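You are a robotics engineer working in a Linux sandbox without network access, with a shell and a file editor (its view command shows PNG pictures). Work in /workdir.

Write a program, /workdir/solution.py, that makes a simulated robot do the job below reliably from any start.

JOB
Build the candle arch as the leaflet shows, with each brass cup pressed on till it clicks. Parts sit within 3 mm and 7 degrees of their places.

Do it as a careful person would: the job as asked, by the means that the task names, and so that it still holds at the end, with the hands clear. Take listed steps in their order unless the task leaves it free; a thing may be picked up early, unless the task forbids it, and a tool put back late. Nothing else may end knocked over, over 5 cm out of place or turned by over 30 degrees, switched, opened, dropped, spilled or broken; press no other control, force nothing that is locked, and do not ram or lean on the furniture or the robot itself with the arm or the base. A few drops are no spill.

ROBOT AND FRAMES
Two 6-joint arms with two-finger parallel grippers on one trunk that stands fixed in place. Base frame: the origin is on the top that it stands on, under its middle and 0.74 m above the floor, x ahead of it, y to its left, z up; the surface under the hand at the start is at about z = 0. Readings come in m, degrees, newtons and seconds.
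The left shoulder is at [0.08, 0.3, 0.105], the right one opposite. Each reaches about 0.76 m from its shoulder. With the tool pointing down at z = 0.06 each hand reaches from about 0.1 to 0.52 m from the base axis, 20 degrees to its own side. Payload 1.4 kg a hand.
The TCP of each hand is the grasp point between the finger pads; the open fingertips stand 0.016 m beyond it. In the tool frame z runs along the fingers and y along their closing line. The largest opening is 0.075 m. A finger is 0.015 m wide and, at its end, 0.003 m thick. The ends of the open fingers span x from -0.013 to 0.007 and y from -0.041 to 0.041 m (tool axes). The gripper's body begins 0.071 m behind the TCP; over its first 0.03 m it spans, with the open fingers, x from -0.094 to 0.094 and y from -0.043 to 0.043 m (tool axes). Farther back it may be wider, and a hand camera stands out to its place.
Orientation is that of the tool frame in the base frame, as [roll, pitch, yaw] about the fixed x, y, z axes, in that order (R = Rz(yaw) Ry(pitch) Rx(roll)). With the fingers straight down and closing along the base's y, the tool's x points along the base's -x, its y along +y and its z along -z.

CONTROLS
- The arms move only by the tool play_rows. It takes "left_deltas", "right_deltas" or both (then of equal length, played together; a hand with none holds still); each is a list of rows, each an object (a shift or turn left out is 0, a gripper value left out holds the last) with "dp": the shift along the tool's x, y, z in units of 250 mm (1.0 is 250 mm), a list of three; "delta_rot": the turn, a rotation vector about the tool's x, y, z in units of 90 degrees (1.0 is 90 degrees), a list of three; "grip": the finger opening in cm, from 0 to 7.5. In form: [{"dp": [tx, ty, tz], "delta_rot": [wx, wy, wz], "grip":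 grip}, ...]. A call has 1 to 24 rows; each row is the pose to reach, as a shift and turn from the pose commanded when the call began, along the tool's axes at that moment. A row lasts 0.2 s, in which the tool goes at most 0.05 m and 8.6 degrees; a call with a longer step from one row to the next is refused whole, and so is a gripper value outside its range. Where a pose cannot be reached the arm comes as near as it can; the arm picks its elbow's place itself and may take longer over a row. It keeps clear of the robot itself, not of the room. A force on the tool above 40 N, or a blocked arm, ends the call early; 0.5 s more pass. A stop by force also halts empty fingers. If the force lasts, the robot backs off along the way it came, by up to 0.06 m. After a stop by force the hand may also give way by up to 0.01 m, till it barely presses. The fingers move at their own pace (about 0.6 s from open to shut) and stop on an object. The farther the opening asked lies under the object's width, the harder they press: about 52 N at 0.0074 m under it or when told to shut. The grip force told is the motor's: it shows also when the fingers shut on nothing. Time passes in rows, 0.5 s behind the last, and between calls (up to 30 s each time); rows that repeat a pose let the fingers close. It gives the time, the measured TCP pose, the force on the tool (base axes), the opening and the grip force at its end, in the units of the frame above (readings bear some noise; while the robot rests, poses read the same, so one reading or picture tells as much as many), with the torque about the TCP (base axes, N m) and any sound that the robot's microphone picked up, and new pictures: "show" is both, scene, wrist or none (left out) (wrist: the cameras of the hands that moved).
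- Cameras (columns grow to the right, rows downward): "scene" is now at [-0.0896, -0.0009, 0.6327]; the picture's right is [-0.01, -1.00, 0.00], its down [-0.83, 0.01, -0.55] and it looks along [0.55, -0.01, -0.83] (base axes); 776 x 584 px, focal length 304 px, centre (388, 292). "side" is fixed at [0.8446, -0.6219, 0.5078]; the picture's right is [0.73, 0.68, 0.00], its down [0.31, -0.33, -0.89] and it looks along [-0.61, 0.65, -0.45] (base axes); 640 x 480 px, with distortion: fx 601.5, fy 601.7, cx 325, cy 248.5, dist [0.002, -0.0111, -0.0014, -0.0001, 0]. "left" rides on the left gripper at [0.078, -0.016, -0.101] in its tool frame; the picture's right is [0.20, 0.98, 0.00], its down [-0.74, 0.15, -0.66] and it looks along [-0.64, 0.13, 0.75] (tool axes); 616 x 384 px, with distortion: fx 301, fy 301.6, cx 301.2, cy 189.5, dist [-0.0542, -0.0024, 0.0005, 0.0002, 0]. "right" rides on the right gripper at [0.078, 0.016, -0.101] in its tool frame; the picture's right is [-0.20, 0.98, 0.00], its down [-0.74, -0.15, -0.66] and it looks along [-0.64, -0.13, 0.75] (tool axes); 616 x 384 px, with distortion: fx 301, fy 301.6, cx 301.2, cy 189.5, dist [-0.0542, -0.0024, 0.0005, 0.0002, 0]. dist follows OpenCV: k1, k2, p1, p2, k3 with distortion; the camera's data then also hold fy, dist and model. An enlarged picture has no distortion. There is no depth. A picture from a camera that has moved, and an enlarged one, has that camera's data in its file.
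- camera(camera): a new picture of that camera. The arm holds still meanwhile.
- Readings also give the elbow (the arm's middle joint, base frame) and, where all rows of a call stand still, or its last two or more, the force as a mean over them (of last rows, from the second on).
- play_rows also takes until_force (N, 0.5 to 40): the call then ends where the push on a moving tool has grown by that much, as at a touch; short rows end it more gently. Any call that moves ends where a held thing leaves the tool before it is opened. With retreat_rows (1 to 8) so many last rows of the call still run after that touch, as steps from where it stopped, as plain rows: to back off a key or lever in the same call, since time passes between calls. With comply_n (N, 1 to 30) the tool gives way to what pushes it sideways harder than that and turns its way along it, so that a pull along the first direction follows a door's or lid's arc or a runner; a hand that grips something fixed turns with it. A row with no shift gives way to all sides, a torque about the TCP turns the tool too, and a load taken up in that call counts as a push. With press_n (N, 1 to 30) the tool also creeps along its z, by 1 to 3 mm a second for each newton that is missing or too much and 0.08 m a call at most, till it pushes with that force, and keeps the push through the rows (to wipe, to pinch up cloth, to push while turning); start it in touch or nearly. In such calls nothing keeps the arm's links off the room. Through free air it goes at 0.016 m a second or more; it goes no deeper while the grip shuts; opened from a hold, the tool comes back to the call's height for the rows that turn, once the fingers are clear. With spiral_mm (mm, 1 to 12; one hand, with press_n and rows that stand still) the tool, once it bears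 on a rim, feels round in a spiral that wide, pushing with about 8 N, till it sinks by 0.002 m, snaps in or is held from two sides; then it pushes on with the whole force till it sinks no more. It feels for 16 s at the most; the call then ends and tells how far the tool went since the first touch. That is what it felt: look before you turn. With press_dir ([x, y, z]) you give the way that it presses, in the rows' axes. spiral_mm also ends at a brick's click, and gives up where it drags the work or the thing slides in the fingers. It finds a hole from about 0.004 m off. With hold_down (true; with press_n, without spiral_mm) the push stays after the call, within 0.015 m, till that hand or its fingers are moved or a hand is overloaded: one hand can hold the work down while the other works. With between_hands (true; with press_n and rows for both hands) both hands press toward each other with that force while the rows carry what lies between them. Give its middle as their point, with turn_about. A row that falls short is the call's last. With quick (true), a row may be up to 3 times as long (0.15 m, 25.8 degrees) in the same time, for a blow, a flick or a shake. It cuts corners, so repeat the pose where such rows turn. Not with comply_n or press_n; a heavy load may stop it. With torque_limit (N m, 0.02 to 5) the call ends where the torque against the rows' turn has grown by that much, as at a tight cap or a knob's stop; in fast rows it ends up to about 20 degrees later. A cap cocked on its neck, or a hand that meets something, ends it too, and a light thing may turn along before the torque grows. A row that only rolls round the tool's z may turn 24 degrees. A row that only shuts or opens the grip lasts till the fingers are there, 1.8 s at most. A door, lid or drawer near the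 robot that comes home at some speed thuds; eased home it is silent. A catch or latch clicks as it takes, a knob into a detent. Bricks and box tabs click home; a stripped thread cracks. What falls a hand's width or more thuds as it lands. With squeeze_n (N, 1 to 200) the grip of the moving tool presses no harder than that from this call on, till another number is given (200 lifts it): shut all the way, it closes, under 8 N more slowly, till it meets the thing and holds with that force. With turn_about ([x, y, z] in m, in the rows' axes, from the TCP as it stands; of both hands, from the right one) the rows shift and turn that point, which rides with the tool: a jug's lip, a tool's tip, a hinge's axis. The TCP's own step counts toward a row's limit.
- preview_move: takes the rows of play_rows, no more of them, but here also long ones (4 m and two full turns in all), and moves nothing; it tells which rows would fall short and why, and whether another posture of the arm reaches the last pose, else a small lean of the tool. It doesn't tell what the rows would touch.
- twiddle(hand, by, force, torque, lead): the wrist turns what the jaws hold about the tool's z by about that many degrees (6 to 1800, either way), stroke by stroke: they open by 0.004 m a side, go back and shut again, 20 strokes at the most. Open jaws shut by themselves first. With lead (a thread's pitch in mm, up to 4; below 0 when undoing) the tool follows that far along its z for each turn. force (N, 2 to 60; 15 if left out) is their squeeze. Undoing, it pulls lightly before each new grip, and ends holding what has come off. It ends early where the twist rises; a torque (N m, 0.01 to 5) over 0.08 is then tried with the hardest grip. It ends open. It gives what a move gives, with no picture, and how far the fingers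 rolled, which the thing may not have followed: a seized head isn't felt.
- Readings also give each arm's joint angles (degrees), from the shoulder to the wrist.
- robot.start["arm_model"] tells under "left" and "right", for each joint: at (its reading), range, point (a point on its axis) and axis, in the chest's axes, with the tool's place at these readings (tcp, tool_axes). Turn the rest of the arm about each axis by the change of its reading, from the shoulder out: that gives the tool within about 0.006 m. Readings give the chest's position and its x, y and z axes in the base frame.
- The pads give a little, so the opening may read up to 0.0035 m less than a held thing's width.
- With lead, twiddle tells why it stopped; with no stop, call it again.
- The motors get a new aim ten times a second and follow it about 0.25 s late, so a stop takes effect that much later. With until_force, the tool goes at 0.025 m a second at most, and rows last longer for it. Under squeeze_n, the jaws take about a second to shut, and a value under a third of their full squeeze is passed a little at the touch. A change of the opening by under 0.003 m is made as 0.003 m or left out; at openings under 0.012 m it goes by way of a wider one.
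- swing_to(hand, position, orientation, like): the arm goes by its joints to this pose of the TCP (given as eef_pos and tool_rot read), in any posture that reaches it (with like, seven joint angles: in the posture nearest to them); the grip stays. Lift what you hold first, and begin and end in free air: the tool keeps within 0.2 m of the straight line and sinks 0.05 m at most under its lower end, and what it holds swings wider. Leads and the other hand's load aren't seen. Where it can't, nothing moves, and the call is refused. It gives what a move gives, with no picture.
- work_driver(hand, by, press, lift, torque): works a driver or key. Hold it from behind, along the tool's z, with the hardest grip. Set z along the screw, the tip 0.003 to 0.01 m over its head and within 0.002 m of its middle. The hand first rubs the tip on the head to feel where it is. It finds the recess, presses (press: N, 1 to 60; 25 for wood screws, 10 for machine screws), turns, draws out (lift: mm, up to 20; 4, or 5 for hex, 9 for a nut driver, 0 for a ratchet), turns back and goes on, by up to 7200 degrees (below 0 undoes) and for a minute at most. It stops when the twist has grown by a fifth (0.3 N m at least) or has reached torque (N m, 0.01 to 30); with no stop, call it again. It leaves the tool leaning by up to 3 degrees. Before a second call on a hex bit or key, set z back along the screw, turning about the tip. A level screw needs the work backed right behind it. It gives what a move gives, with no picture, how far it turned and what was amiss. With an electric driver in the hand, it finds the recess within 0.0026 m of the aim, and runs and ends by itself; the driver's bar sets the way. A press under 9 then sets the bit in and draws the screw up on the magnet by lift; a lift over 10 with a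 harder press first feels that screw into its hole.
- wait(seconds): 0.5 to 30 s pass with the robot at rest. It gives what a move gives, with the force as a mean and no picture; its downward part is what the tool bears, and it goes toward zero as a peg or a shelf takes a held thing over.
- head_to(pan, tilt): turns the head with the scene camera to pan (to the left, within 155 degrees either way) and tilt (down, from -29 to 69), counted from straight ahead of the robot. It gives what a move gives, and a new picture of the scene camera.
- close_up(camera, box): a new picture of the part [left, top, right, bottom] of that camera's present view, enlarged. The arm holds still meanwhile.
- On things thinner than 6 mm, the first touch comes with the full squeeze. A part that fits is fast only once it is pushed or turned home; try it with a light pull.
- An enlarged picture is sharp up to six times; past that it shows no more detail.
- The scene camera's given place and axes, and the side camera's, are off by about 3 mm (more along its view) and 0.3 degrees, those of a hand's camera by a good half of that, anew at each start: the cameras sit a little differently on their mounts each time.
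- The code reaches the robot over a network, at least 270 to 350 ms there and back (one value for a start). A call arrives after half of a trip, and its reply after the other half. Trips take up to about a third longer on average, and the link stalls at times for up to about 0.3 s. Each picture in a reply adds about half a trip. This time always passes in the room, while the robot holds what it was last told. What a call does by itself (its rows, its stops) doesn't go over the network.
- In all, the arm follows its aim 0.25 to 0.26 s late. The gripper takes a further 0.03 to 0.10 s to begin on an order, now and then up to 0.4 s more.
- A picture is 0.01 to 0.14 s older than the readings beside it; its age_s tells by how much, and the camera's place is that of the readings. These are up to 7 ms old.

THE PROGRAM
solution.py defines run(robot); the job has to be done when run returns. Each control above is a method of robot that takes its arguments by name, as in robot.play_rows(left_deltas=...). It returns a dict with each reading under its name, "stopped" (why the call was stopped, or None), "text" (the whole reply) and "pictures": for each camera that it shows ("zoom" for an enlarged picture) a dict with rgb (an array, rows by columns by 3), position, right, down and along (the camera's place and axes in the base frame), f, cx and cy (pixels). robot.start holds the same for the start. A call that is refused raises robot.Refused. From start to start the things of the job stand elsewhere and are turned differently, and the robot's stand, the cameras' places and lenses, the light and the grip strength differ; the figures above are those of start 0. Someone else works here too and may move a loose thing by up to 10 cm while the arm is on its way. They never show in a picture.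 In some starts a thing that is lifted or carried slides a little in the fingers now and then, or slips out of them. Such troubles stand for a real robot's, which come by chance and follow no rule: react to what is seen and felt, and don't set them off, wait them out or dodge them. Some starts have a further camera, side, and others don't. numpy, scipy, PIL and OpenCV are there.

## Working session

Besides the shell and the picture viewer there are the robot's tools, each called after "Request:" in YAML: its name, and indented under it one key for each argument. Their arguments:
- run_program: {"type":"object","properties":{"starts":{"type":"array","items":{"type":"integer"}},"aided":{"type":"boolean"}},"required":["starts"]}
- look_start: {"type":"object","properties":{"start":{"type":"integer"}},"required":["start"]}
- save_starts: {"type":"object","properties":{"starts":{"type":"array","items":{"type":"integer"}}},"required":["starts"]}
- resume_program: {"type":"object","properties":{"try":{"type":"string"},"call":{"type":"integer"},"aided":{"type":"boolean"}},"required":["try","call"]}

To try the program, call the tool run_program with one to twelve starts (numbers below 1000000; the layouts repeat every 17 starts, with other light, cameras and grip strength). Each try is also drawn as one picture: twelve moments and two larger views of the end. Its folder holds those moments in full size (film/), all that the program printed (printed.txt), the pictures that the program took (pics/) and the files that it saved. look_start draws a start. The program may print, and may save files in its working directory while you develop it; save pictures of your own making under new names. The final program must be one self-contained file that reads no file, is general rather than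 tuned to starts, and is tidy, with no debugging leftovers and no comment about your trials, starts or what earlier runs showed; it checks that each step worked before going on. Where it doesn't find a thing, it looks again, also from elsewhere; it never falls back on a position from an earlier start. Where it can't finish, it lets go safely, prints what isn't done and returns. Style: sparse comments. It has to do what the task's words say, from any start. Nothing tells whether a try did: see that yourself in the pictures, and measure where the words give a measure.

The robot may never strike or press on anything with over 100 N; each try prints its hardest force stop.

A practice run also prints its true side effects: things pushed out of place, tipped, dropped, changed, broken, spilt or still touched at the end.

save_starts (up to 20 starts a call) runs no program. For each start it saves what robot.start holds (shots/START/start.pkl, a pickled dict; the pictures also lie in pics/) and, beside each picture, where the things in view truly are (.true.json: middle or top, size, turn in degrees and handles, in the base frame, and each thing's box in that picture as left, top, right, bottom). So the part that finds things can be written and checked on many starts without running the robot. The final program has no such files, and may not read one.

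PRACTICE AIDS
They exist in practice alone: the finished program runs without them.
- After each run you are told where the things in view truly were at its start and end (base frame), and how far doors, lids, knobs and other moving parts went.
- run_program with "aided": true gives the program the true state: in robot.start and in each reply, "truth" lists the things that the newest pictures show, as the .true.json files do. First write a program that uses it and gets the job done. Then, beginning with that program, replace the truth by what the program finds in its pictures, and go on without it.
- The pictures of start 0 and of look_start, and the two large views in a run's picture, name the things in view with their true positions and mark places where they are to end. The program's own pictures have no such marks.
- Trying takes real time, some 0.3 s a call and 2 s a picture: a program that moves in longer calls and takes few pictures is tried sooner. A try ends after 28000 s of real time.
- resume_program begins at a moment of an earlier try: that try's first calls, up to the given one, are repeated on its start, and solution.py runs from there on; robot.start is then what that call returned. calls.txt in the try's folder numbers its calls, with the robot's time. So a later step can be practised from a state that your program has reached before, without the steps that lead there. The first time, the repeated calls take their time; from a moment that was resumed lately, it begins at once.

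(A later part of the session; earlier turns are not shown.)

Request:
run_program:
  starts: [306,307,308,309,310,311]

```text
start 306: the program ran to its end; ended at 1114 s after 618 calls; force stops 0; side effects: none; picture: runs/045_start306/film.png
truly, at the start (base frame, m): candle arch foot middle [0.35, 0.021, 0.014], turned -85.0 degrees; short column middle [0.396, 0.473, 0.027], turned 143.0 degrees; medium column middle [0.328, 0.192, 0.029], turned 3.0 degrees; tall column middle [0.34, 0.345, 0.06], turned -90.0 degrees; medium column middle [0.367, 0.265, 0.047], turned 146.0 degrees; short column middle [0.239, 0.215, 0.027], turned 50.0 degrees; wooden heart middle [0.272, 0.425, 0.034], turned -90.0 degrees; wooden star middle [0.272, 0.345, 0.039], turned -90.0 degrees; wooden heart middle [0.272, 0.265, 0.034], turned -90.0 degrees; arch candle middle [0.422, -0.187, 0.052], turned -93.0 degrees; arch candle middle [0.419, -0.235, 0.052], turned -93.0 degrees; arch candle middle [0.417, -0.283, 0.052], turned -93.0 degrees; arch candle middle [0.414, -0.331, 0.052], turned -93.0 degrees; arch candle middle [0.412, -0.379, 0.052], turned -93.0 degrees; brass candle cup middle [0.279, -0.194, 0.022], turned -93.0 degrees; brass candle cup middle [0.16, -0.371, 0.014], turned -97.0 degrees
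truly, at the end (base frame, m): candle arch foot middle [0.349, 0.022, 0.014], turned -85.0 degrees; short column middle [0.376, -0.097, 0.039], turned 92.0 degrees; medium column middle [0.371, -0.037, 0.051], turned -24.0 degrees; tall column middle [0.366, 0.023, 0.064], turned -116.0 degrees; medium column middle [0.361, 0.083, 0.051], turned 129.0 degrees; short column middle [0.357, 0.142, 0.039], turned 20.0 degrees; wooden heart middle [0.33, -0.07, 0.04], turned 95.0 degrees; wooden star middle [0.322, 0.019, 0.045], turned 94.0 degrees; wooden heart middle [0.315, 0.109, 0.04], turned -85.0 degrees; arch candle middle [0.356, 0.142, 0.113], turned -56.0 degrees; arch candle middle [0.371, -0.036, 0.138], turned -76.0 degrees; arch candle middle [0.362, 0.083, 0.138], turned -57.0 degrees; arch candle middle [0.376, -0.097, 0.113], turned -76.0 degrees; arch candle middle [0.366, 0.023, 0.163], turned 16.0 degrees; brass candle cup middle [0.357, 0.142, 0.072], turned -71.0 degrees; brass candle cup middle [0.366, 0.023, 0.122], turned -78.0 degrees
Trying again: the heart left the fingers.
Trying again: the fingers missed the heart.
The candle arch is built.

start 307: the program ran to its end; ended at 970 s after 568 calls; force stops 0; side effects: none; picture: runs/045_start307/film.png
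truly, at the start (base frame, m): candle arch foot middle [0.324, -0.069, 0.014], turned -93.0 degrees; short column middle [0.356, 0.226, 0.035], turned 132.0 degrees; medium column middle [0.419, 0.128, 0.039], turned -140.0 degrees; tall column middle [0.335, 0.283, 0.06], turned -90.0 degrees; medium column middle [0.421, 0.371, 0.047], turned 133.0 degrees; short column middle [0.363, 0.326, 0.035], turned -6.0 degrees; wooden heart middle [0.267, 0.363, 0.034], turned -90.0 degrees; wooden star middle [0.267, 0.283, 0.039], turned -90.0 degrees; wooden heart middle [0.267, 0.203, 0.034], turned -90.0 degrees; arch candle middle [0.41, -0.289, 0.052], turned -90.0 degrees; arch candle middle [0.41, -0.337, 0.052], turned -90.0 degrees; arch candle middle [0.41, -0.385, 0.052], turned -90.0 degrees; arch candle middle [0.41, -0.433, 0.052], turned -90.0 degrees; arch candle middle [0.41, -0.481, 0.052], turned -90.0 degrees; brass candle cup middle [0.255, -0.267, 0.022], turned -113.0 degrees; brass candle cup middle [0.195, -0.34, 0.014], turned -128.0 degrees
truly, at the end (base frame, m): candle arch foot middle [0.324, -0.069, 0.014], turned -93.0 degrees; short column middle [0.346, 0.05, 0.039], turned 122.0 degrees; medium column middle [0.338, -0.129, 0.051], turned -168.0 degrees; tall column middle [0.341, -0.07, 0.064], turned -143.0 degrees; medium column middle [0.344, -0.01, 0.051], turned 117.0 degrees; short column middle [0.336, -0.19, 0.039], turned -66.0 degrees; wooden heart middle [0.301, 0.022, 0.04], turned 87.0 degrees; wooden star middle [0.297, -0.068, 0.045], turned -93.0 degrees; wooden heart middle [0.293, -0.158, 0.04], turned -93.0 degrees; arch candle middle [0.346, 0.05, 0.113], turned -44.0 degrees; arch candle middle [0.336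, -0.19, 0.113], turned -82.0 degrees; arch candle middle [0.344, -0.01, 0.138], turned -52.0 degrees; arch candle middle [0.339, -0.129, 0.138], turned -61.0 degrees; arch candle middle [0.341, -0.069, 0.163], turned 7.0 degrees; brass candle cup middle [0.336, -0.19, 0.072], turned -89.0 degrees; brass candle cup middle [0.346, 0.05, 0.072], turned -138.0 degrees
The candle arch is built.

start 308: the program ran to its end; ended at 6847 s after 2312 calls; force stops 0; side effects: arch column0 on the floor; arch column4 on the floor; arch cup0 on the floor; arch cup3 on the floor; picture: runs/045_start308/film.png
truly, at the start (base frame, m): candle arch foot middle [0.287, -0.16, 0.014], turned -38.0 degrees; short column middle [0.485, 0.252, 0.011], turned -91.0 degrees; medium column middle [0.384, 0.075, 0.047], turned 159.0 degrees; tall column middle [0.34, 0.145, 0.06], turned -90.0 degrees; medium column middle [0.418, 0.138, 0.047], turned 20.0 degrees; short column middle [0.34, 0.06, 0.035], turned -90.0 degrees; wooden heart middle [0.272, 0.225, 0.034], turned -90.0 degrees; wooden star middle [0.272, 0.145, 0.039], turned -90.0 degrees; wooden heart middle [0.272, 0.065, 0.034], turned -90.0 degrees; arch candle middle [0.41, -0.389, 0.052], turned -90.0 degrees; arch candle middle [0.41, -0.437, 0.052], turned -90.0 degrees; arch candle middle [0.41, -0.485, 0.052], turned -90.0 degrees; arch candle middle [0.41, -0.533, 0.052], turned -90.0 degrees; arch candle middle [0.41, -0.581, 0.052], turned -90.0 degrees; brass candle cup middle [0.268, -0.403, 0.022], turned -90.0 degrees; brass candle cup middle [0.11, -0.454, 0.014], turned 88.0 degrees
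truly, at the end (base frame, m): candle arch foot middle [0.281, -0.197, 0.014], turned -24.0 degrees; short column middle [-0.727, 1.199, -0.727], turned 24.0 degrees; medium column middle [0.476, 0.335, 0.039], turned -156.0 degrees; tall column middle [0.105, -0.182, 0.011], turned 3.0 degrees; medium column middle [0.215, -0.356, 0.014], turned -105.0 degrees; short column middle [-0.745, 1.093, -0.727], turned -98.0 degrees; wooden heart middle [0.352, -0.259, 0.04], turned 156.0 degrees; wooden star middle [0.27, -0.222, 0.045], turned -24.0 degrees; wooden heart middle [0.187, -0.184, 0.04], turned 156.0 degrees; arch candle middle [0.419, -0.407, 0.052], turned -92.0 degrees; arch candle middle [0.433, -0.469, 0.053], turned -114.0 degrees; arch candle middle [0.421, -0.511, 0.053], turned -94.0 degrees; arch candle middle [0.414, -0.552, 0.052], turned -92.0 degrees; arch candle middle [0.412, -0.6, 0.052], turned -92.0 degrees; brass candle cup middle [-0.72, 1.072, -0.72], turned 45.0 degrees; brass candle cup middle [0.11, -0.454, 0.014], turned 88.0 degrees
Trying again: the medium column is not where it was.
Trying again: the star does not sit right.
Trying again: the fingers missed the medium column.
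Trying again: the medium column does not sit right.
Trying again: the foot is not where it was.
Trying again: the foot is not where it was.
Trying again: the fingers missed the cup.
Trying again: the cup did not stay where it was put.
Trying again: the cup did not stay where it was put.
Trying again: the heart does not go in.
Trying again: the short column did not stay where it was put.
Trying again: the short column is not where it was.
Trying again: the fingers met something on the way to the medium column.
Trying again: the fingers met something on the way to the medium column.
Trying again: the fingers met something on the way to the medium column.
Trying again: the cup did not stay where it was put.
Trying again: the fingers missed the short column.
Trying again: the fingers met something on the way to the short column.
Trying again: the fingers met something on the way to the short column.
Trying again: the short column did not stay where it was put.
Trying again: the cup did not stay where it was put.
Trying again: the left hand does not get to its place.
Trying again: a short column cannot be found.
Trying again: a short column cannot be found.
Trying again: a short column cannot be found.
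Trying again: a short column cannot be found.
Trying again: a short column cannot be found.
Trying again: a short column cannot be found.
Trying again: a short column cannot be found.
Trying again: a short column cannot be found.
Trying again: a short column cannot be found.
Trying again: a short column cannot be found.
Trying again: a short column cannot be found.
Not done: placing a short column, placing a short column, placing a medium column, placing a medium column, placing a tall column, placing a cup, placing a cup, placing a cup, placing a cup, placing a cup, placing a candle, placing a candle, placing a candle, placing a candle, placing a candle

start 309: the program ran to its end; ended at 1277 s after 668 calls; force stops 0; side effects: none; picture: runs/045_start309/film.png
truly, at the start (base frame, m): candle arch foot middle [0.293, 0.02, 0.014], turned 178.0 degrees; short column middle [0.387, 0.346, 0.035], turned -168.0 degrees; medium column middle [0.423, 0.445, 0.047], turned -69.0 degrees; tall column middle [0.34, 0.345, 0.06], turned -90.0 degrees; medium column middle [0.246, 0.215, 0.039], turned -106.0 degrees; short column middle [0.313, 0.447, 0.035], turned 31.0 degrees; wooden heart middle [0.272, 0.425, 0.034], turned -90.0 degrees; wooden star middle [0.272, 0.345, 0.039], turned -90.0 degrees; wooden heart middle [0.272, 0.265, 0.034], turned -90.0 degrees; arch candle middle [0.41, -0.189, 0.052], turned -90.0 degrees; arch candle middle [0.41, -0.237, 0.052], turned -90.0 degrees; arch candle middle [0.41, -0.285, 0.052], turned -90.0 degrees; arch candle middle [0.41, -0.333, 0.052], turned -90.0 degrees; arch candle middle [0.41, -0.381, 0.052], turned -90.0 degrees; brass candle cup middle [0.236, -0.191, 0.022], turned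 -54.0 degrees; brass candle cup middle [0.214, -0.357, 0.014], turned 114.0 degrees
truly, at the end (base frame, m): candle arch foot middle [0.293, 0.02, 0.014], turned 178.0 degrees; short column middle [0.173, 0.008, 0.039], turned -67.0 degrees; medium column middle [0.232, 0.006, 0.051], turned 158.0 degrees; tall column middle [0.293, 0.003, 0.064], turned -121.0 degrees; medium column middle [0.353, 0.001, 0.051], turned -150.0 degrees; short column middle [0.413, -0.001, 0.039], turned -20.0 degrees; wooden heart middle [0.384, 0.044, 0.04], turned 178.0 degrees; wooden star middle [0.294, 0.047, 0.045], turned 178.0 degrees; wooden heart middle [0.204, 0.05, 0.04], turned 178.0 degrees; arch candle middle [0.173, 0.008, 0.113], turned -31.0 degrees; arch candle middle [0.413, -0.001, 0.113], turned -61.0 degrees; arch candle middle [0.353, 0.001, 0.138], turned -52.0 degrees; arch candle middle [0.232, 0.006, 0.138], turned 8.0 degrees; arch candle middle [0.293, 0.003, 0.163], turned 18.0 degrees; brass candle cup middle [0.353, 0.001, 0.097], turned -70.0 degrees; brass candle cup middle [0.173, 0.008, 0.072], turned 87.0 degrees
Trying again: the heart does not sit right.
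Trying again: the short column left the fingers.
Trying again: the short column left the fingers.
Trying again: the medium column left the fingers.
The candle arch is built.

start 310: the program ran to its end; ended at 928 s after 554 calls; force stops 0; side effects: none; picture: runs/045_start310/film.png
truly, at the start (base frame, m): candle arch foot middle [0.287, -0.001, 0.014], turned -172.0 degrees; short column middle [0.352, 0.317, 0.035], turned -106.0 degrees; medium column middle [0.409, 0.271, 0.047], turned 114.0 degrees; tall column middle [0.341, 0.36, 0.06], turned -93.0 degrees; medium column middle [0.337, 0.401, 0.047], turned 145.0 degrees; short column middle [0.375, 0.214, 0.027], turned -31.0 degrees; wooden heart middle [0.278, 0.444, 0.034], turned -93.0 degrees; wooden star middle [0.273, 0.364, 0.039], turned -93.0 degrees; wooden heart middle [0.268, 0.284, 0.034], turned -93.0 degrees; arch candle middle [0.41, -0.189, 0.052], turned -90.0 degrees; arch candle middle [0.41, -0.237, 0.052], turned -90.0 degrees; arch candle middle [0.41, -0.285, 0.052], turned -90.0 degrees; arch candle middle [0.41, -0.333, 0.052], turned -90.0 degrees; arch candle middle [0.41, -0.381, 0.052], turned -90.0 degrees; brass candle cup middle [0.256, -0.17, 0.022], turned 76.0 degrees; brass candle cup middle [0.243, -0.289, 0.022], turned 38.0 degrees
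truly, at the end (base frame, m): candle arch foot middle [0.287, -0.001, 0.014], turned -172.0 degrees; short column middle [0.17, -0.034, 0.039], turned -95.0 degrees; medium column middle [0.349, -0.009, 0.051], turned 96.0 degrees; tall column middle [0.29, -0.018, 0.064], turned -120.0 degrees; medium column middle [0.23, -0.026, 0.051], turned 54.0 degrees; short column middle [0.409, -0.001, 0.039], turned -62.0 degrees; wooden heart middle [0.372, 0.038, 0.04], turned -172.0 degrees; wooden star middle [0.283, 0.026, 0.045], turned -172.0 degrees; wooden heart middle [0.194, 0.013, 0.04], turned -172.0 degrees; arch candle middle [0.349, -0.009, 0.138], turned -74.0 degrees; arch candle middle [0.17, -0.034, 0.113], turned -32.0 degrees; arch candle middle [0.409, -0.001, 0.113], turned -60.0 degrees; arch candle middle [0.23, -0.026, 0.138], turned 8.0 degrees; arch candle middle [0.29, -0.018, 0.163], turned 8.0 degrees; brass candle cup middle [0.23, -0.026, 0.097], turned 45.0 degrees; brass candle cup middle [0.17, -0.034, 0.072], turned 26.0 degrees
The candle arch is built.

start 311: the program ran to its end; ended at 971 s after 549 calls; force stops 0; side effects: none; picture: runs/045_start311/film.png
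truly, at the start (base frame, m): candle arch foot middle [0.341, 0.042, 0.014], turned -94.0 degrees; short column middle [0.395, 0.23, 0.035], turned 19.0 degrees; medium column middle [0.437, 0.433, 0.047], turned 41.0 degrees; tall column middle [0.34, 0.345, 0.06], turned -90.0 degrees; medium column middle [0.411, 0.345, 0.047], turned -170.0 degrees; short column middle [0.228, 0.47, 0.027], turned 173.0 degrees; wooden heart middle [0.272, 0.425, 0.034], turned -90.0 degrees; wooden star middle [0.272, 0.345, 0.039], turned -90.0 degrees; wooden heart middle [0.272, 0.265, 0.034], turned -90.0 degrees; arch candle middle [0.41, -0.189, 0.052], turned -90.0 degrees; arch candle middle [0.41, -0.237, 0.052], turned -90.0 degrees; arch candle middle [0.41, -0.285, 0.052], turned -90.0 degrees; arch candle middle [0.41, -0.333, 0.052], turned -90.0 degrees; arch candle middle [0.41, -0.381, 0.052], turned -90.0 degrees; brass candle cup middle [0.324, -0.168, 0.022], turned -148.0 degrees; brass candle cup middle [0.181, -0.306, 0.014], turned 130.0 degrees
truly, at the end (base frame, m): candle arch foot middle [0.341, 0.042, 0.014], turned -94.0 degrees; short column middle [0.351, -0.079, 0.039], turned -11.0 degrees; medium column middle [0.354, -0.019, 0.051], turned 3.0 degrees; tall column middle [0.358, 0.041, 0.064], turned -115.0 degrees; medium column middle [0.362, 0.101, 0.051], turned -174.0 degrees; short column middle [0.366, 0.16, 0.039], turned 98.0 degrees; wooden heart middle [0.32, 0.133, 0.04], turned 86.0 degrees; wooden star middle [0.314, 0.044, 0.045], turned 86.0 degrees; wooden heart middle [0.309, -0.047, 0.04], turned -94.0 degrees; arch candle middle [0.366, 0.16, 0.113], turned -43.0 degrees; arch candle middle [0.362, 0.101, 0.138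], turned -56.0 degrees; arch candle middle [0.351, -0.079, 0.113], turned -83.0 degrees; arch candle middle [0.355, -0.019, 0.138], turned -54.0 degrees; arch candle middle [0.358, 0.041, 0.163], turned 16.0 degrees; brass candle cup middle [0.366, 0.16, 0.072], turned -98.0 degrees; brass candle cup middle [0.354, -0.019, 0.097], turned 92.0 degrees
The candle arch is built.
```

```bash
cd /workdir; ls runs/045_start308 | head; ls runs/045_start308/pics | wc -l; ls runs/045_start308/pics | head -5; ls runs/045_start308/film; head -5 runs/045_start308/calls.txt; head -12 runs/045_start308/printed.txt; cat dev/offl.py | head -60
```

```text
calls.txt
film
film.png
pics
printed.txt
solution.py
1826
000_left.json
000_left.png
000_right.json
000_right.png
000_scene.json
00_0s.png
01_239s.png
02_961s.png
03_1732s.png
04_2645s.png
05_3586s.png
06_4253s.png
07_5481s.png
08_5977s.png
09_6208s.png
10_6591s.png
11_6847s.png
1 2.2 s wait
2 8.0 s play_rows
3 13.0 s play_rows
4 14.5 s head_to
5 15.0 s close_up
Trying again: the medium column is not where it was.
Trying again: the star does not sit right.
Trying again: the fingers missed the medium column.
Trying again: the medium column does not sit right.
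Trying again: the foot is not where it was.
Trying again: the foot is not where it was.
Trying again: the fingers missed the cup.
Trying again: the cup did not stay where it was put.
Trying again: the cup did not stay where it was put.
Trying again: the heart does not go in.
Trying again: the short column did not stay where it was put.
Trying again: the short column is not where it was.
# offline job from the pictures of an unlogged run
from tools import *
import pickle,rec2
class Fake:
    class Refused(Exception): pass
    def __init__(s,run,start):
        s.start=pickle.load(open(f'/workdir/shots/{start}/start.pkl','rb'))
        s.files=sorted((int(p.split('/')[-1].split('_')[0]),p) for p in glob.glob(f'/workdir/runs/{run}/pics/*.png'));s.at=0
    def next(s,kind,peek=False):
        n,p=next(((n,p) for n,p in s.files if n>s.at),(0,''))
        if not p.endswith(kind+'.png'): return None
        if not peek: s.at=n
        d=json.load(open(p[:-3]+'json'));d['rgb']=cv2.imread(p)[...,::-1].copy();return d
    def head_to(s,**k): return {'pictures':{'scene':s.next('scene')}}
    def close_up(s,**k): return {'pictures':{'zoom':s.next('zoom')}}
    def camera(s,camera): return {'pictures':{camera:s.next(camera)}}
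def pose_arm(job,arm,gap=75):
    pic=job.robot.next(arm.hand,True);tool=camera_pose(pic)@inverse(arm.eye)
    arm.reading=dict(arm.reading,**{arm.hand+'_tool_rot':Rotation.from_matrix(tool[:3,:3]).as_euler('xyz',degrees=True),arm.hand+'_eef_pos':tool[:3,3]/1000,arm.hand+'_finger_gap':gap/1000})
def park(job,arm):
    tool=arm.home@chain(arm.parked)[-1]
    arm.reading=dict(arm.reading,**{arm.hand+'_tool_rot':Rotation.from_matrix(tool[:3,:3]).as_euler('xyz',degrees=True),arm.hand+'_eef_pos':tool[:3,3]/1000})
def hand_views(job,arm,target,wishes):
    out=[]
    for w in wishes:
        if job.robot.next(arm.hand,True) is None: break
        pose_arm(job,arm);out.append(arm.look())
    print('hand views',arm.hand,np.round(target),len(out),job.robot.at)
    return out
Job.park=park;Job.hand_views=hand_views
def surveyed(run,start):
    job=Job(Fake(run,start));job.survey();return job
```

View /workdir/runs/045_start308/film.png

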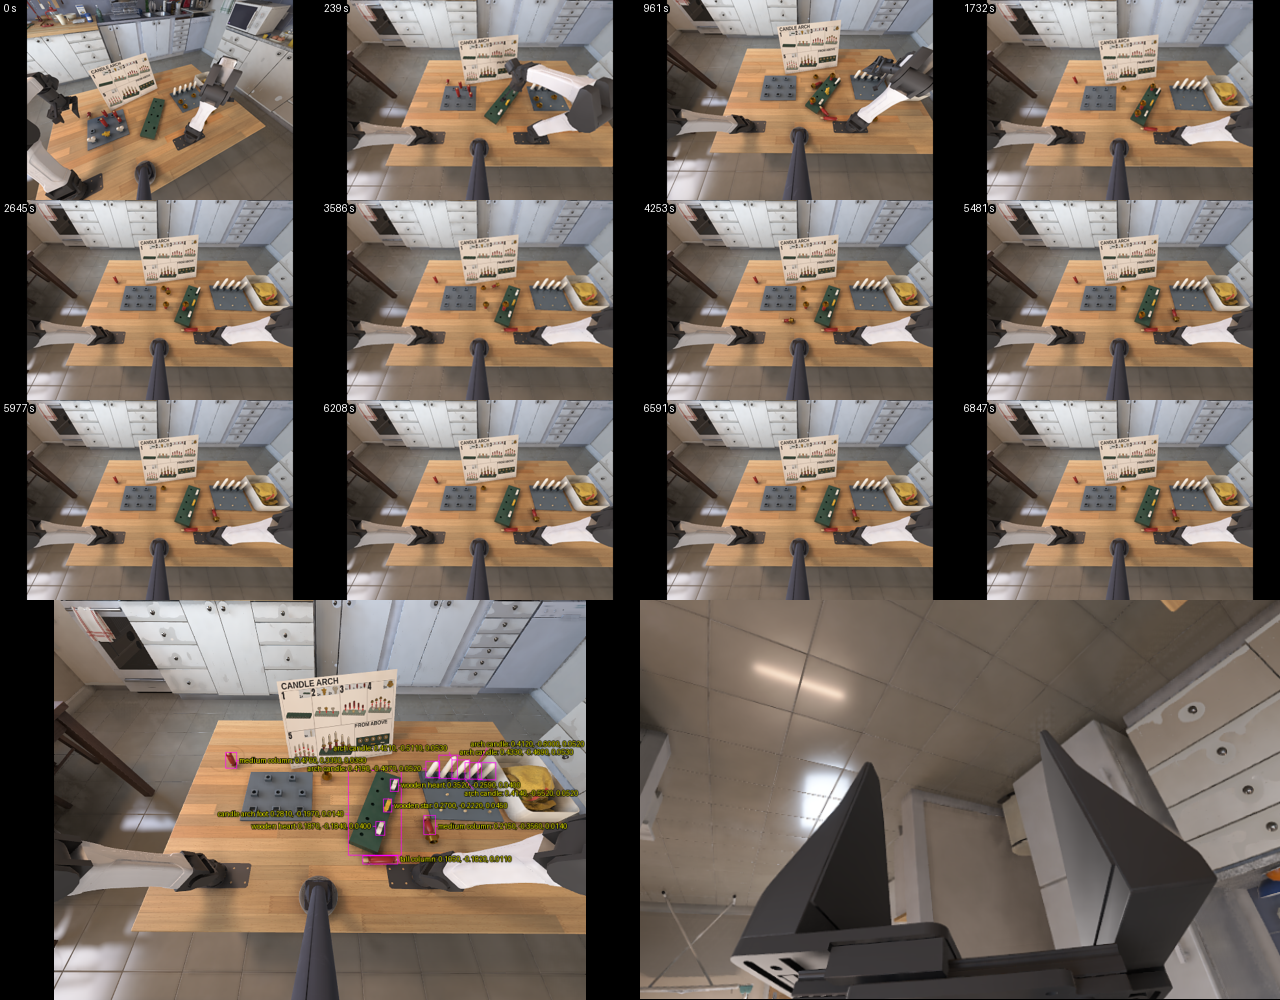

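```bash
cd /workdir && grep head_to runs/045_start308/calls.txt | head -14 | tr '\n' ';'; echo; ls runs/045_start308/pics/*scene.png | sed 's,.*/,,' | sort -n | head -16 | tr '\n' ' '; echo; cat runs/045_start308/pics/005_zoom.json 2>/dev/null; ls -la --time-style=full-iso runs/045_start30[6-9]/film.png runs/045_start31[01]/film.png | awk '{print $7,$9}'; python3 - <<'E'
import glob,cv2,numpy as np
P=sorted((int(p.split('/')[-1].split('_')[0]),p) for p in glob.glob('/workdir/runs/045_start308/pics/*.png'))
sc=[k for k,(n,p) in enumerate(P) if p.endswith('scene.png')]
ims=[]
for k in sc[1:10]:
    n,p=P[k+2];im=cv2.imread(p);im=cv2.resize(im,(660,497));cv2.putText(im,p.split('/')[-1],(5,20),0,.7,(0,255,255),2);ims.append(im)
cv2.imwrite('/workdir/dev/m.png',np.vstack([np.hstack(ims[i:i+3]) for i in (0,3,6)]))
E
```

```text
4 14.5 s head_to;415 748.8 s head_to;431 781.0 s head_to;498 938.8 s head_to;502 945.5 s head_to;506 953.2 s head_to;510 961.4 s head_to;591 1185.4 s head_to;640 1311.3 s head_to;713 1517.8 s head_to;729 1551.3 s head_to;795 1809.5 s head_to;811 1842.0 s head_to;872 2057.2 s head_to;
000_scene.png 005_scene.png 457_scene.png 473_scene.png 543_scene.png 547_scene.png 551_scene.png 555_scene.png 639_scene.png 689_scene.png 764_scene.png 780_scene.png 848_scene.png 864_scene.png 926_scene.png 1012_scene.png 
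00:00:00.000000000 runs/045_start306/film.png
00:00:00.000000000 runs/045_start307/film.png
00:00:00.000000000 runs/045_start308/film.png
00:00:00.000000000 runs/045_start309/film.png
00:00:00.000000000 runs/045_start310/film.png
00:00:00.000000000 runs/045_start311/film.png
```

View /workdir/dev/m.png

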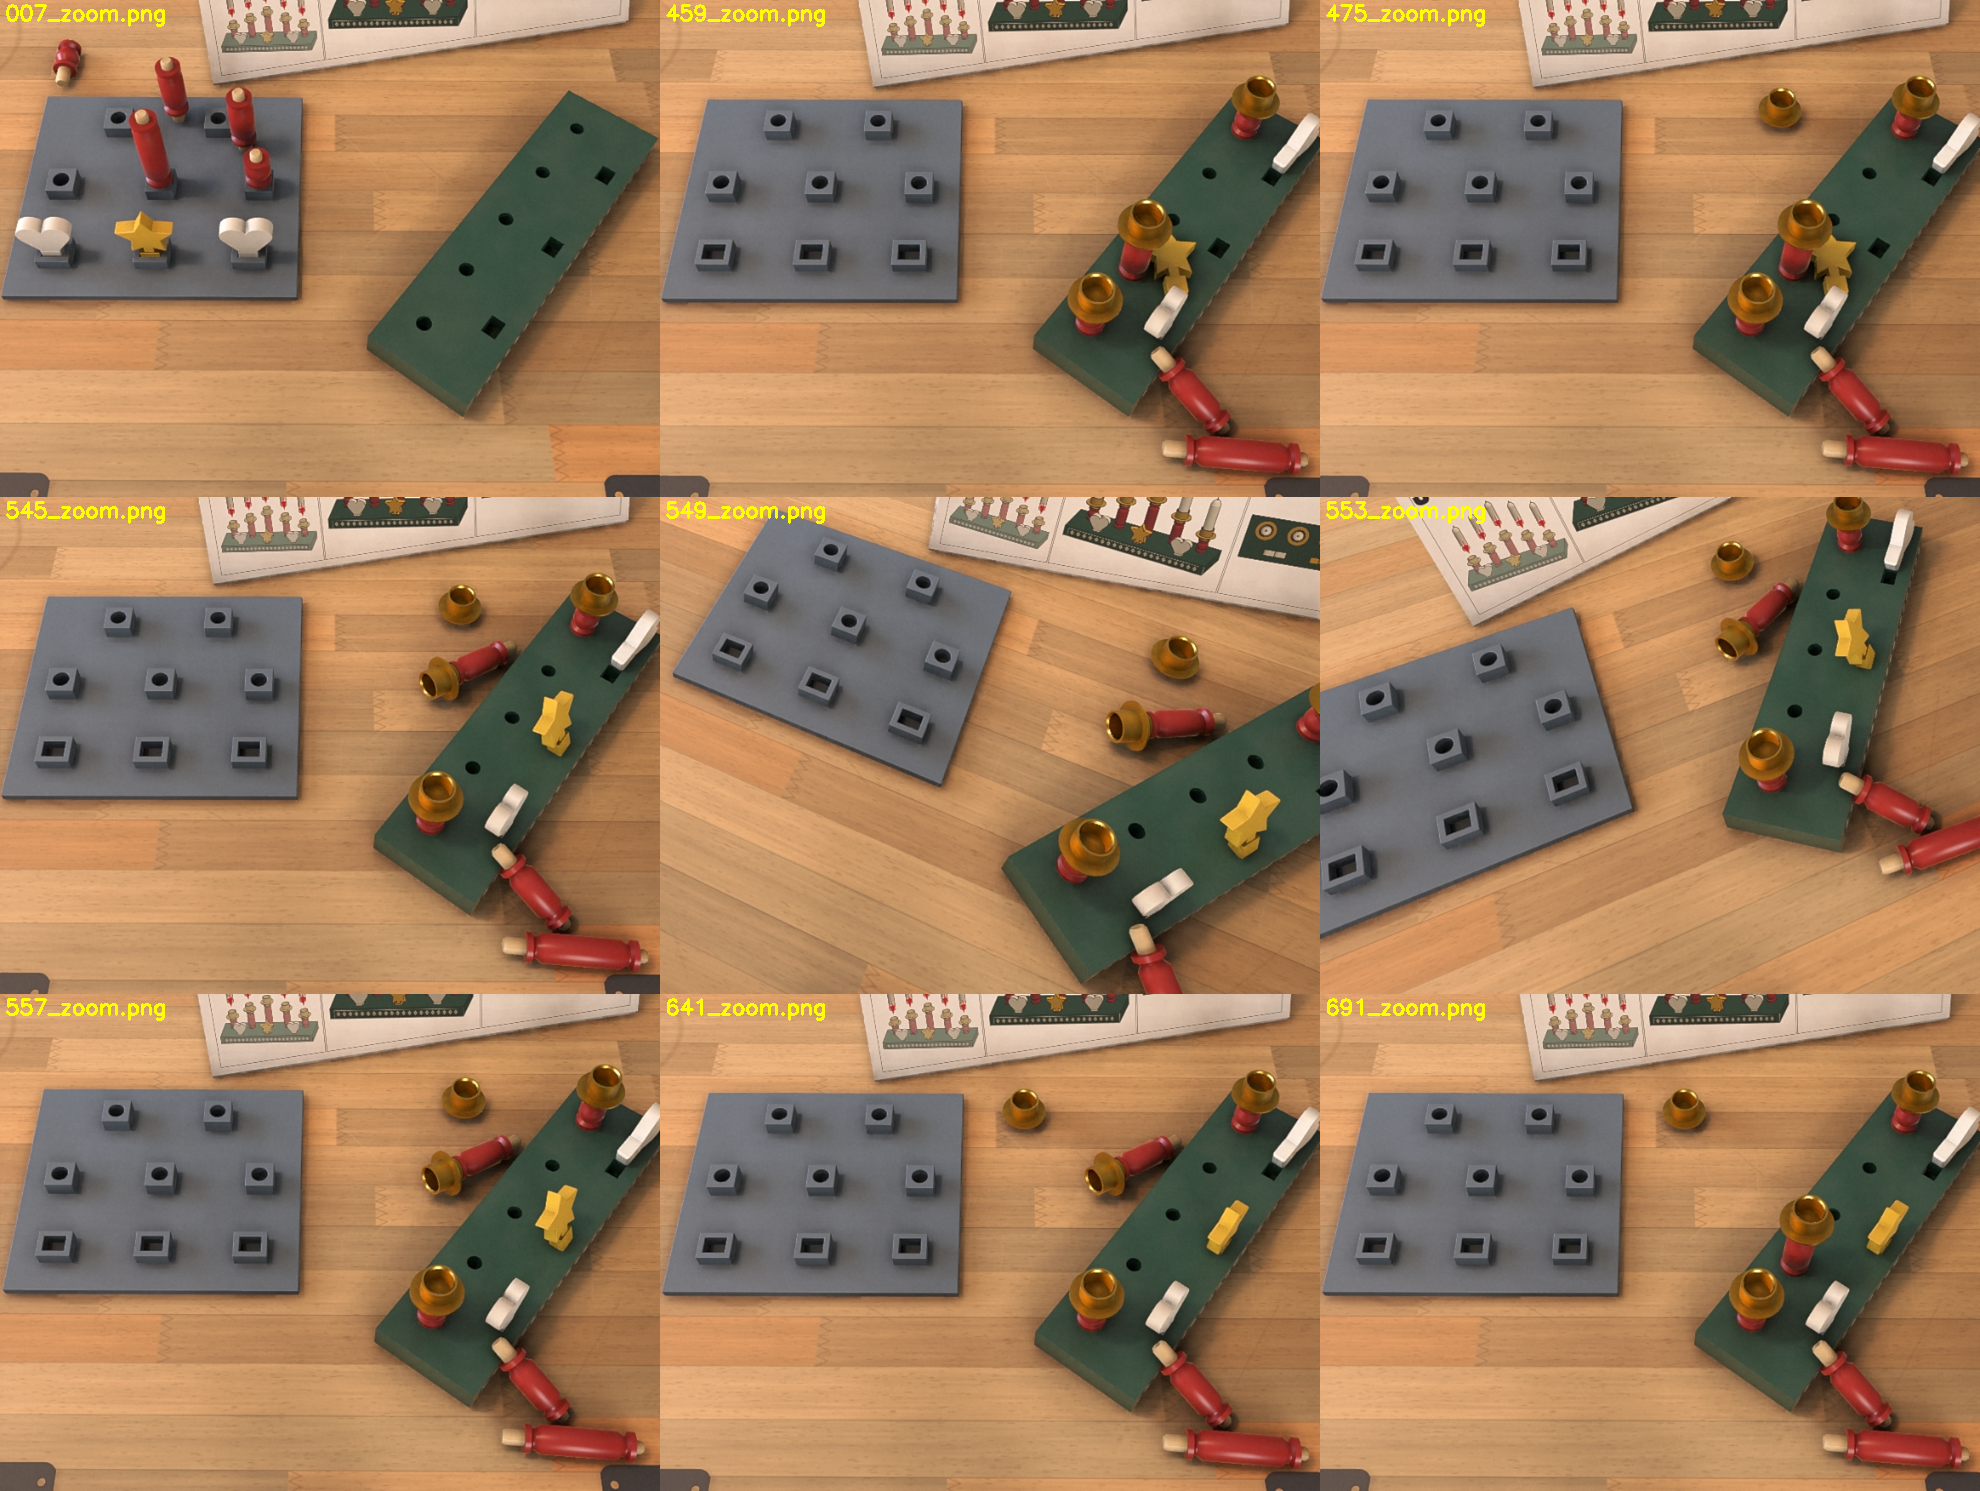

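```bash
cd /workdir && sed -n 376,415p runs/045_start308/calls.txt | tr '\n' ';'; echo; python3 - <<'E'
import glob,cv2,numpy as np
P=sorted((int(p.split('/')[-1].split('_')[0]),p) for p in glob.glob('/workdir/runs/045_start308/pics/*.png'))
Z=[(n,p) for n,p in P if 415<n<457 and p.endswith('zoom.png')][-9:]
ims=[]
for n,p in Z:
    im=cv2.imread(p);im=cv2.resize(im,(600,450));cv2.putText(im,p.split('/')[-1],(5,20),0,.7,(0,255,255),2);ims.append(im)
ims+=[0*ims[0]]*(9-len(ims))
cv2.imwrite('/workdir/dev/m.png',np.vstack([np.hstack(ims[i:i+3]) for i in (0,3,6)]))
E
```

```text
376 693.6 s play_rows;377 693.9 s camera;378 694.4 s close_up;379 696.0 s play_rows;380 697.0 s play_rows;381 699.5 s play_rows;382 700.9 s play_rows;383 702.7 s play_rows;384 704.1 s play_rows;385 704.4 s camera;386 704.8 s close_up;387 706.8 s play_rows;388 707.1 s camera;389 707.6 s close_up;390 709.0 s play_rows;391 711.0 s play_rows;392 711.9 s play_rows;393 713.3 s play_rows;394 714.5 s play_rows;395 715.7 s play_rows;396 716.9 s play_rows;397 718.2 s play_rows;398 719.6 s play_rows;399 721.0 s play_rows;400 722.4 s play_rows;401 727.2 s play_rows;402 727.5 s camera;403 728.0 s close_up;404 729.4 s play_rows;405 731.4 s play_rows;406 732.4 s play_rows;407 733.8 s play_rows;408 735.4 s play_rows;409 738.8 s play_rows;410 739.1 s camera;411 739.5 s close_up;412 742.4 s wait;413 744.0 s play_rows;414 747.5 s play_rows;415 748.8 s head_to;
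```

View /workdir/dev/m.png

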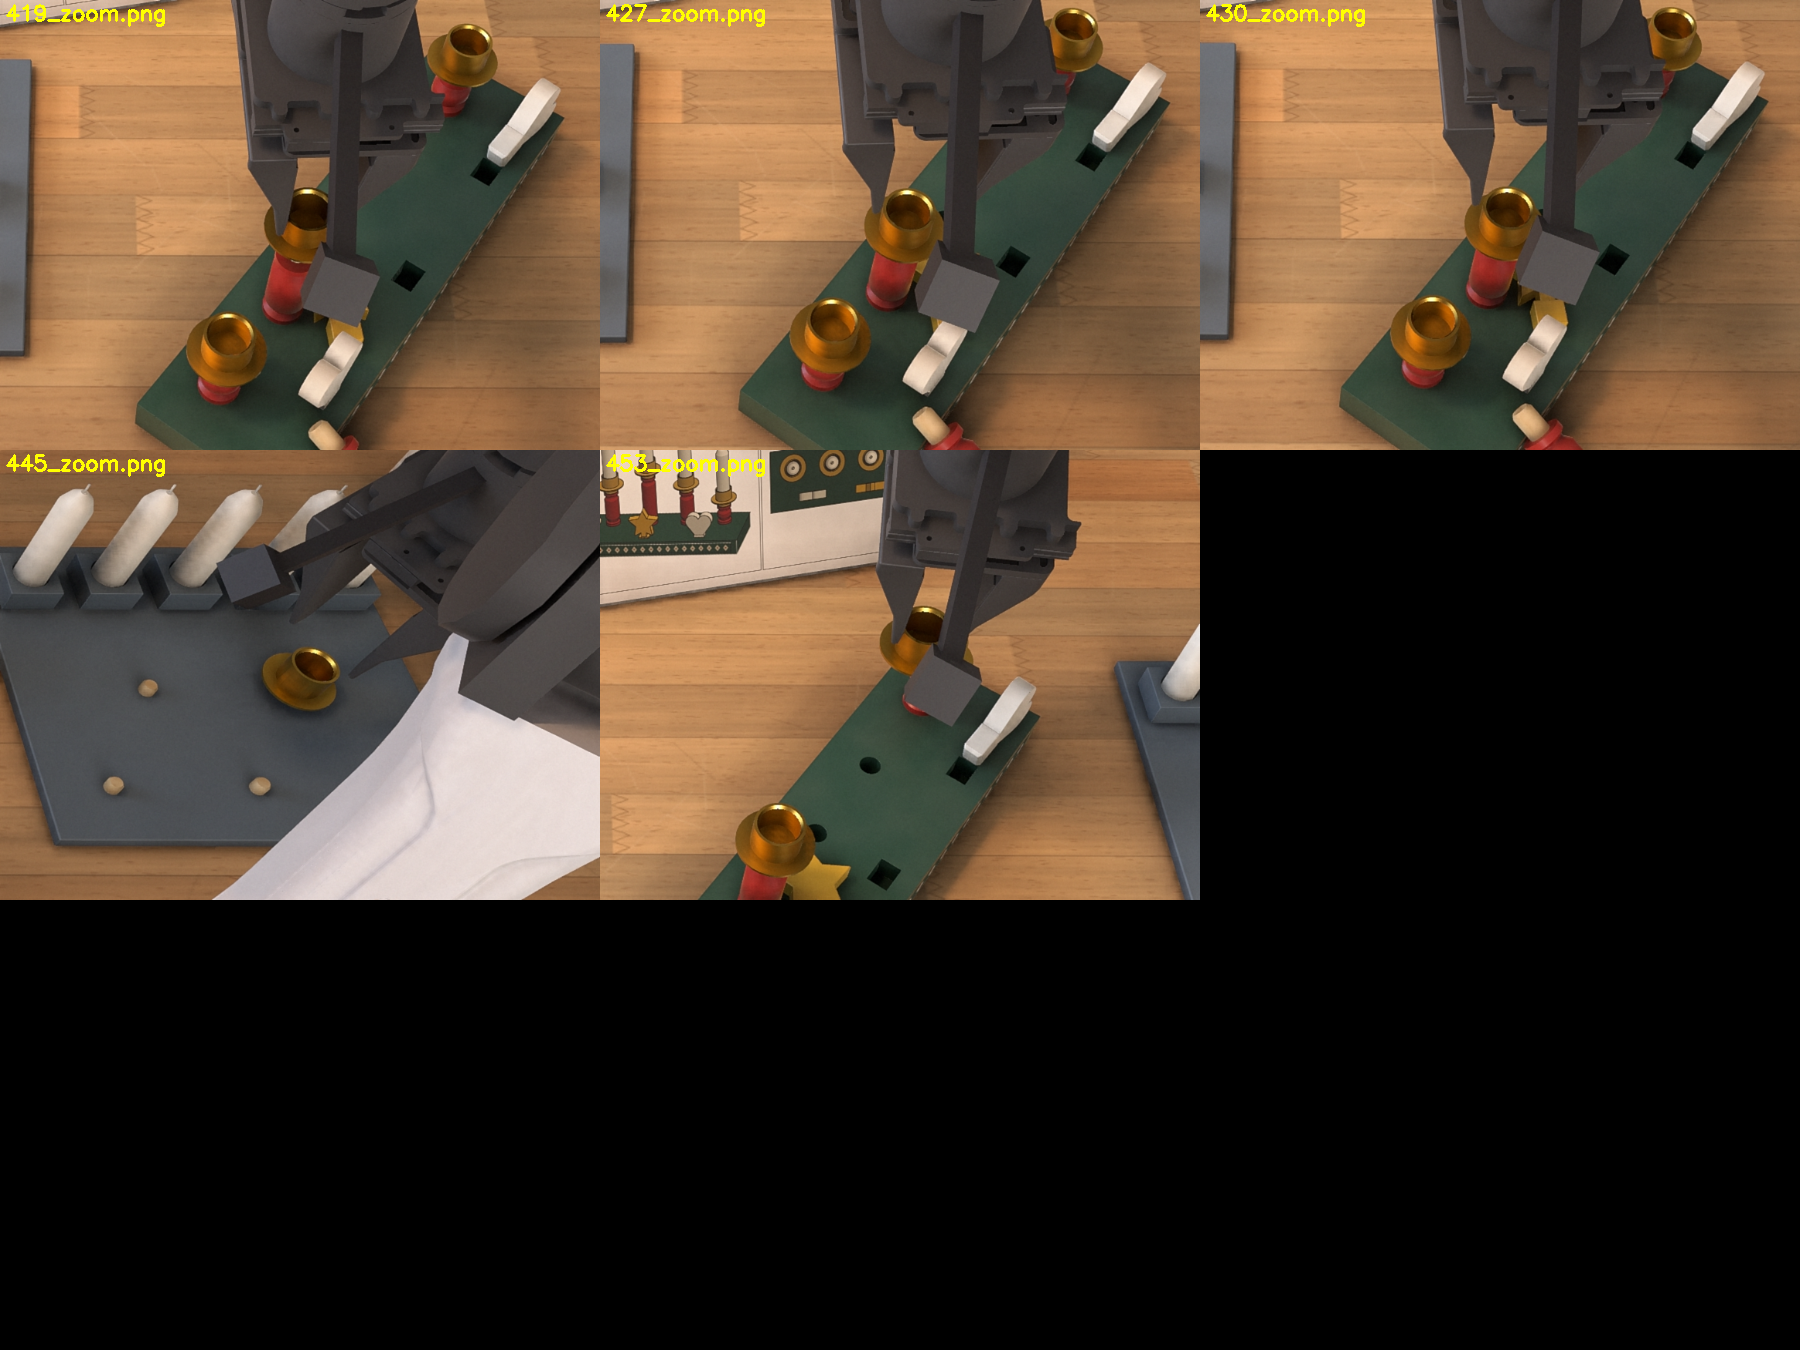

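```bash
cd /workdir && sed -n 325,376p runs/045_start308/calls.txt | sed 's/ s play_rows//' | tr '\n' ';'; echo; python3 - <<'E'
import glob,cv2,numpy as np
P=sorted((int(p.split('/')[-1].split('_')[0]),p) for p in glob.glob('/workdir/runs/045_start308/pics/*.png'))
Z=[(n,p) for n,p in P if n<419 and p.endswith('zoom.png')][-12:]
ims=[]
for n,p in Z:
    im=cv2.imread(p);im=cv2.resize(im,(480,360));cv2.putText(im,p.split('/')[-1],(5,20),0,.7,(0,255,255),2);ims.append(im)
cv2.imwrite('/workdir/dev/m.png',np.vstack([np.hstack(ims[i:i+4]) for i in (0,4,8)]))
E
```

```text
325 616.6;326 618.0;327 619.4;328 620.8;329 627.7;330 628.0 s camera;331 628.4 s close_up;332 629.9;333 631.9;334 632.9;335 634.2;336 635.8;337 639.3;338 639.6 s camera;339 640.0 s close_up;340 642.0;341 642.3 s camera;342 642.7 s close_up;343 644.3;344 647.2;345 648.4;346 649.6;347 651.0;348 651.2 s camera;349 651.7 s close_up;350 653.9;351 654.2 s camera;352 654.7 s close_up;353 656.0;354 658.0;355 659.0;356 660.4;357 661.5;358 662.7;359 664.1;360 665.8;361 667.2;362 668.6;363 674.9;364 675.1 s camera;365 675.6 s close_up;366 677.0;367 679.0;368 680.0;369 681.4;370 682.9;371 688.6;372 689.9;373 690.2 s camera;374 690.7 s close_up;375 692.7;376 693.6;
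```

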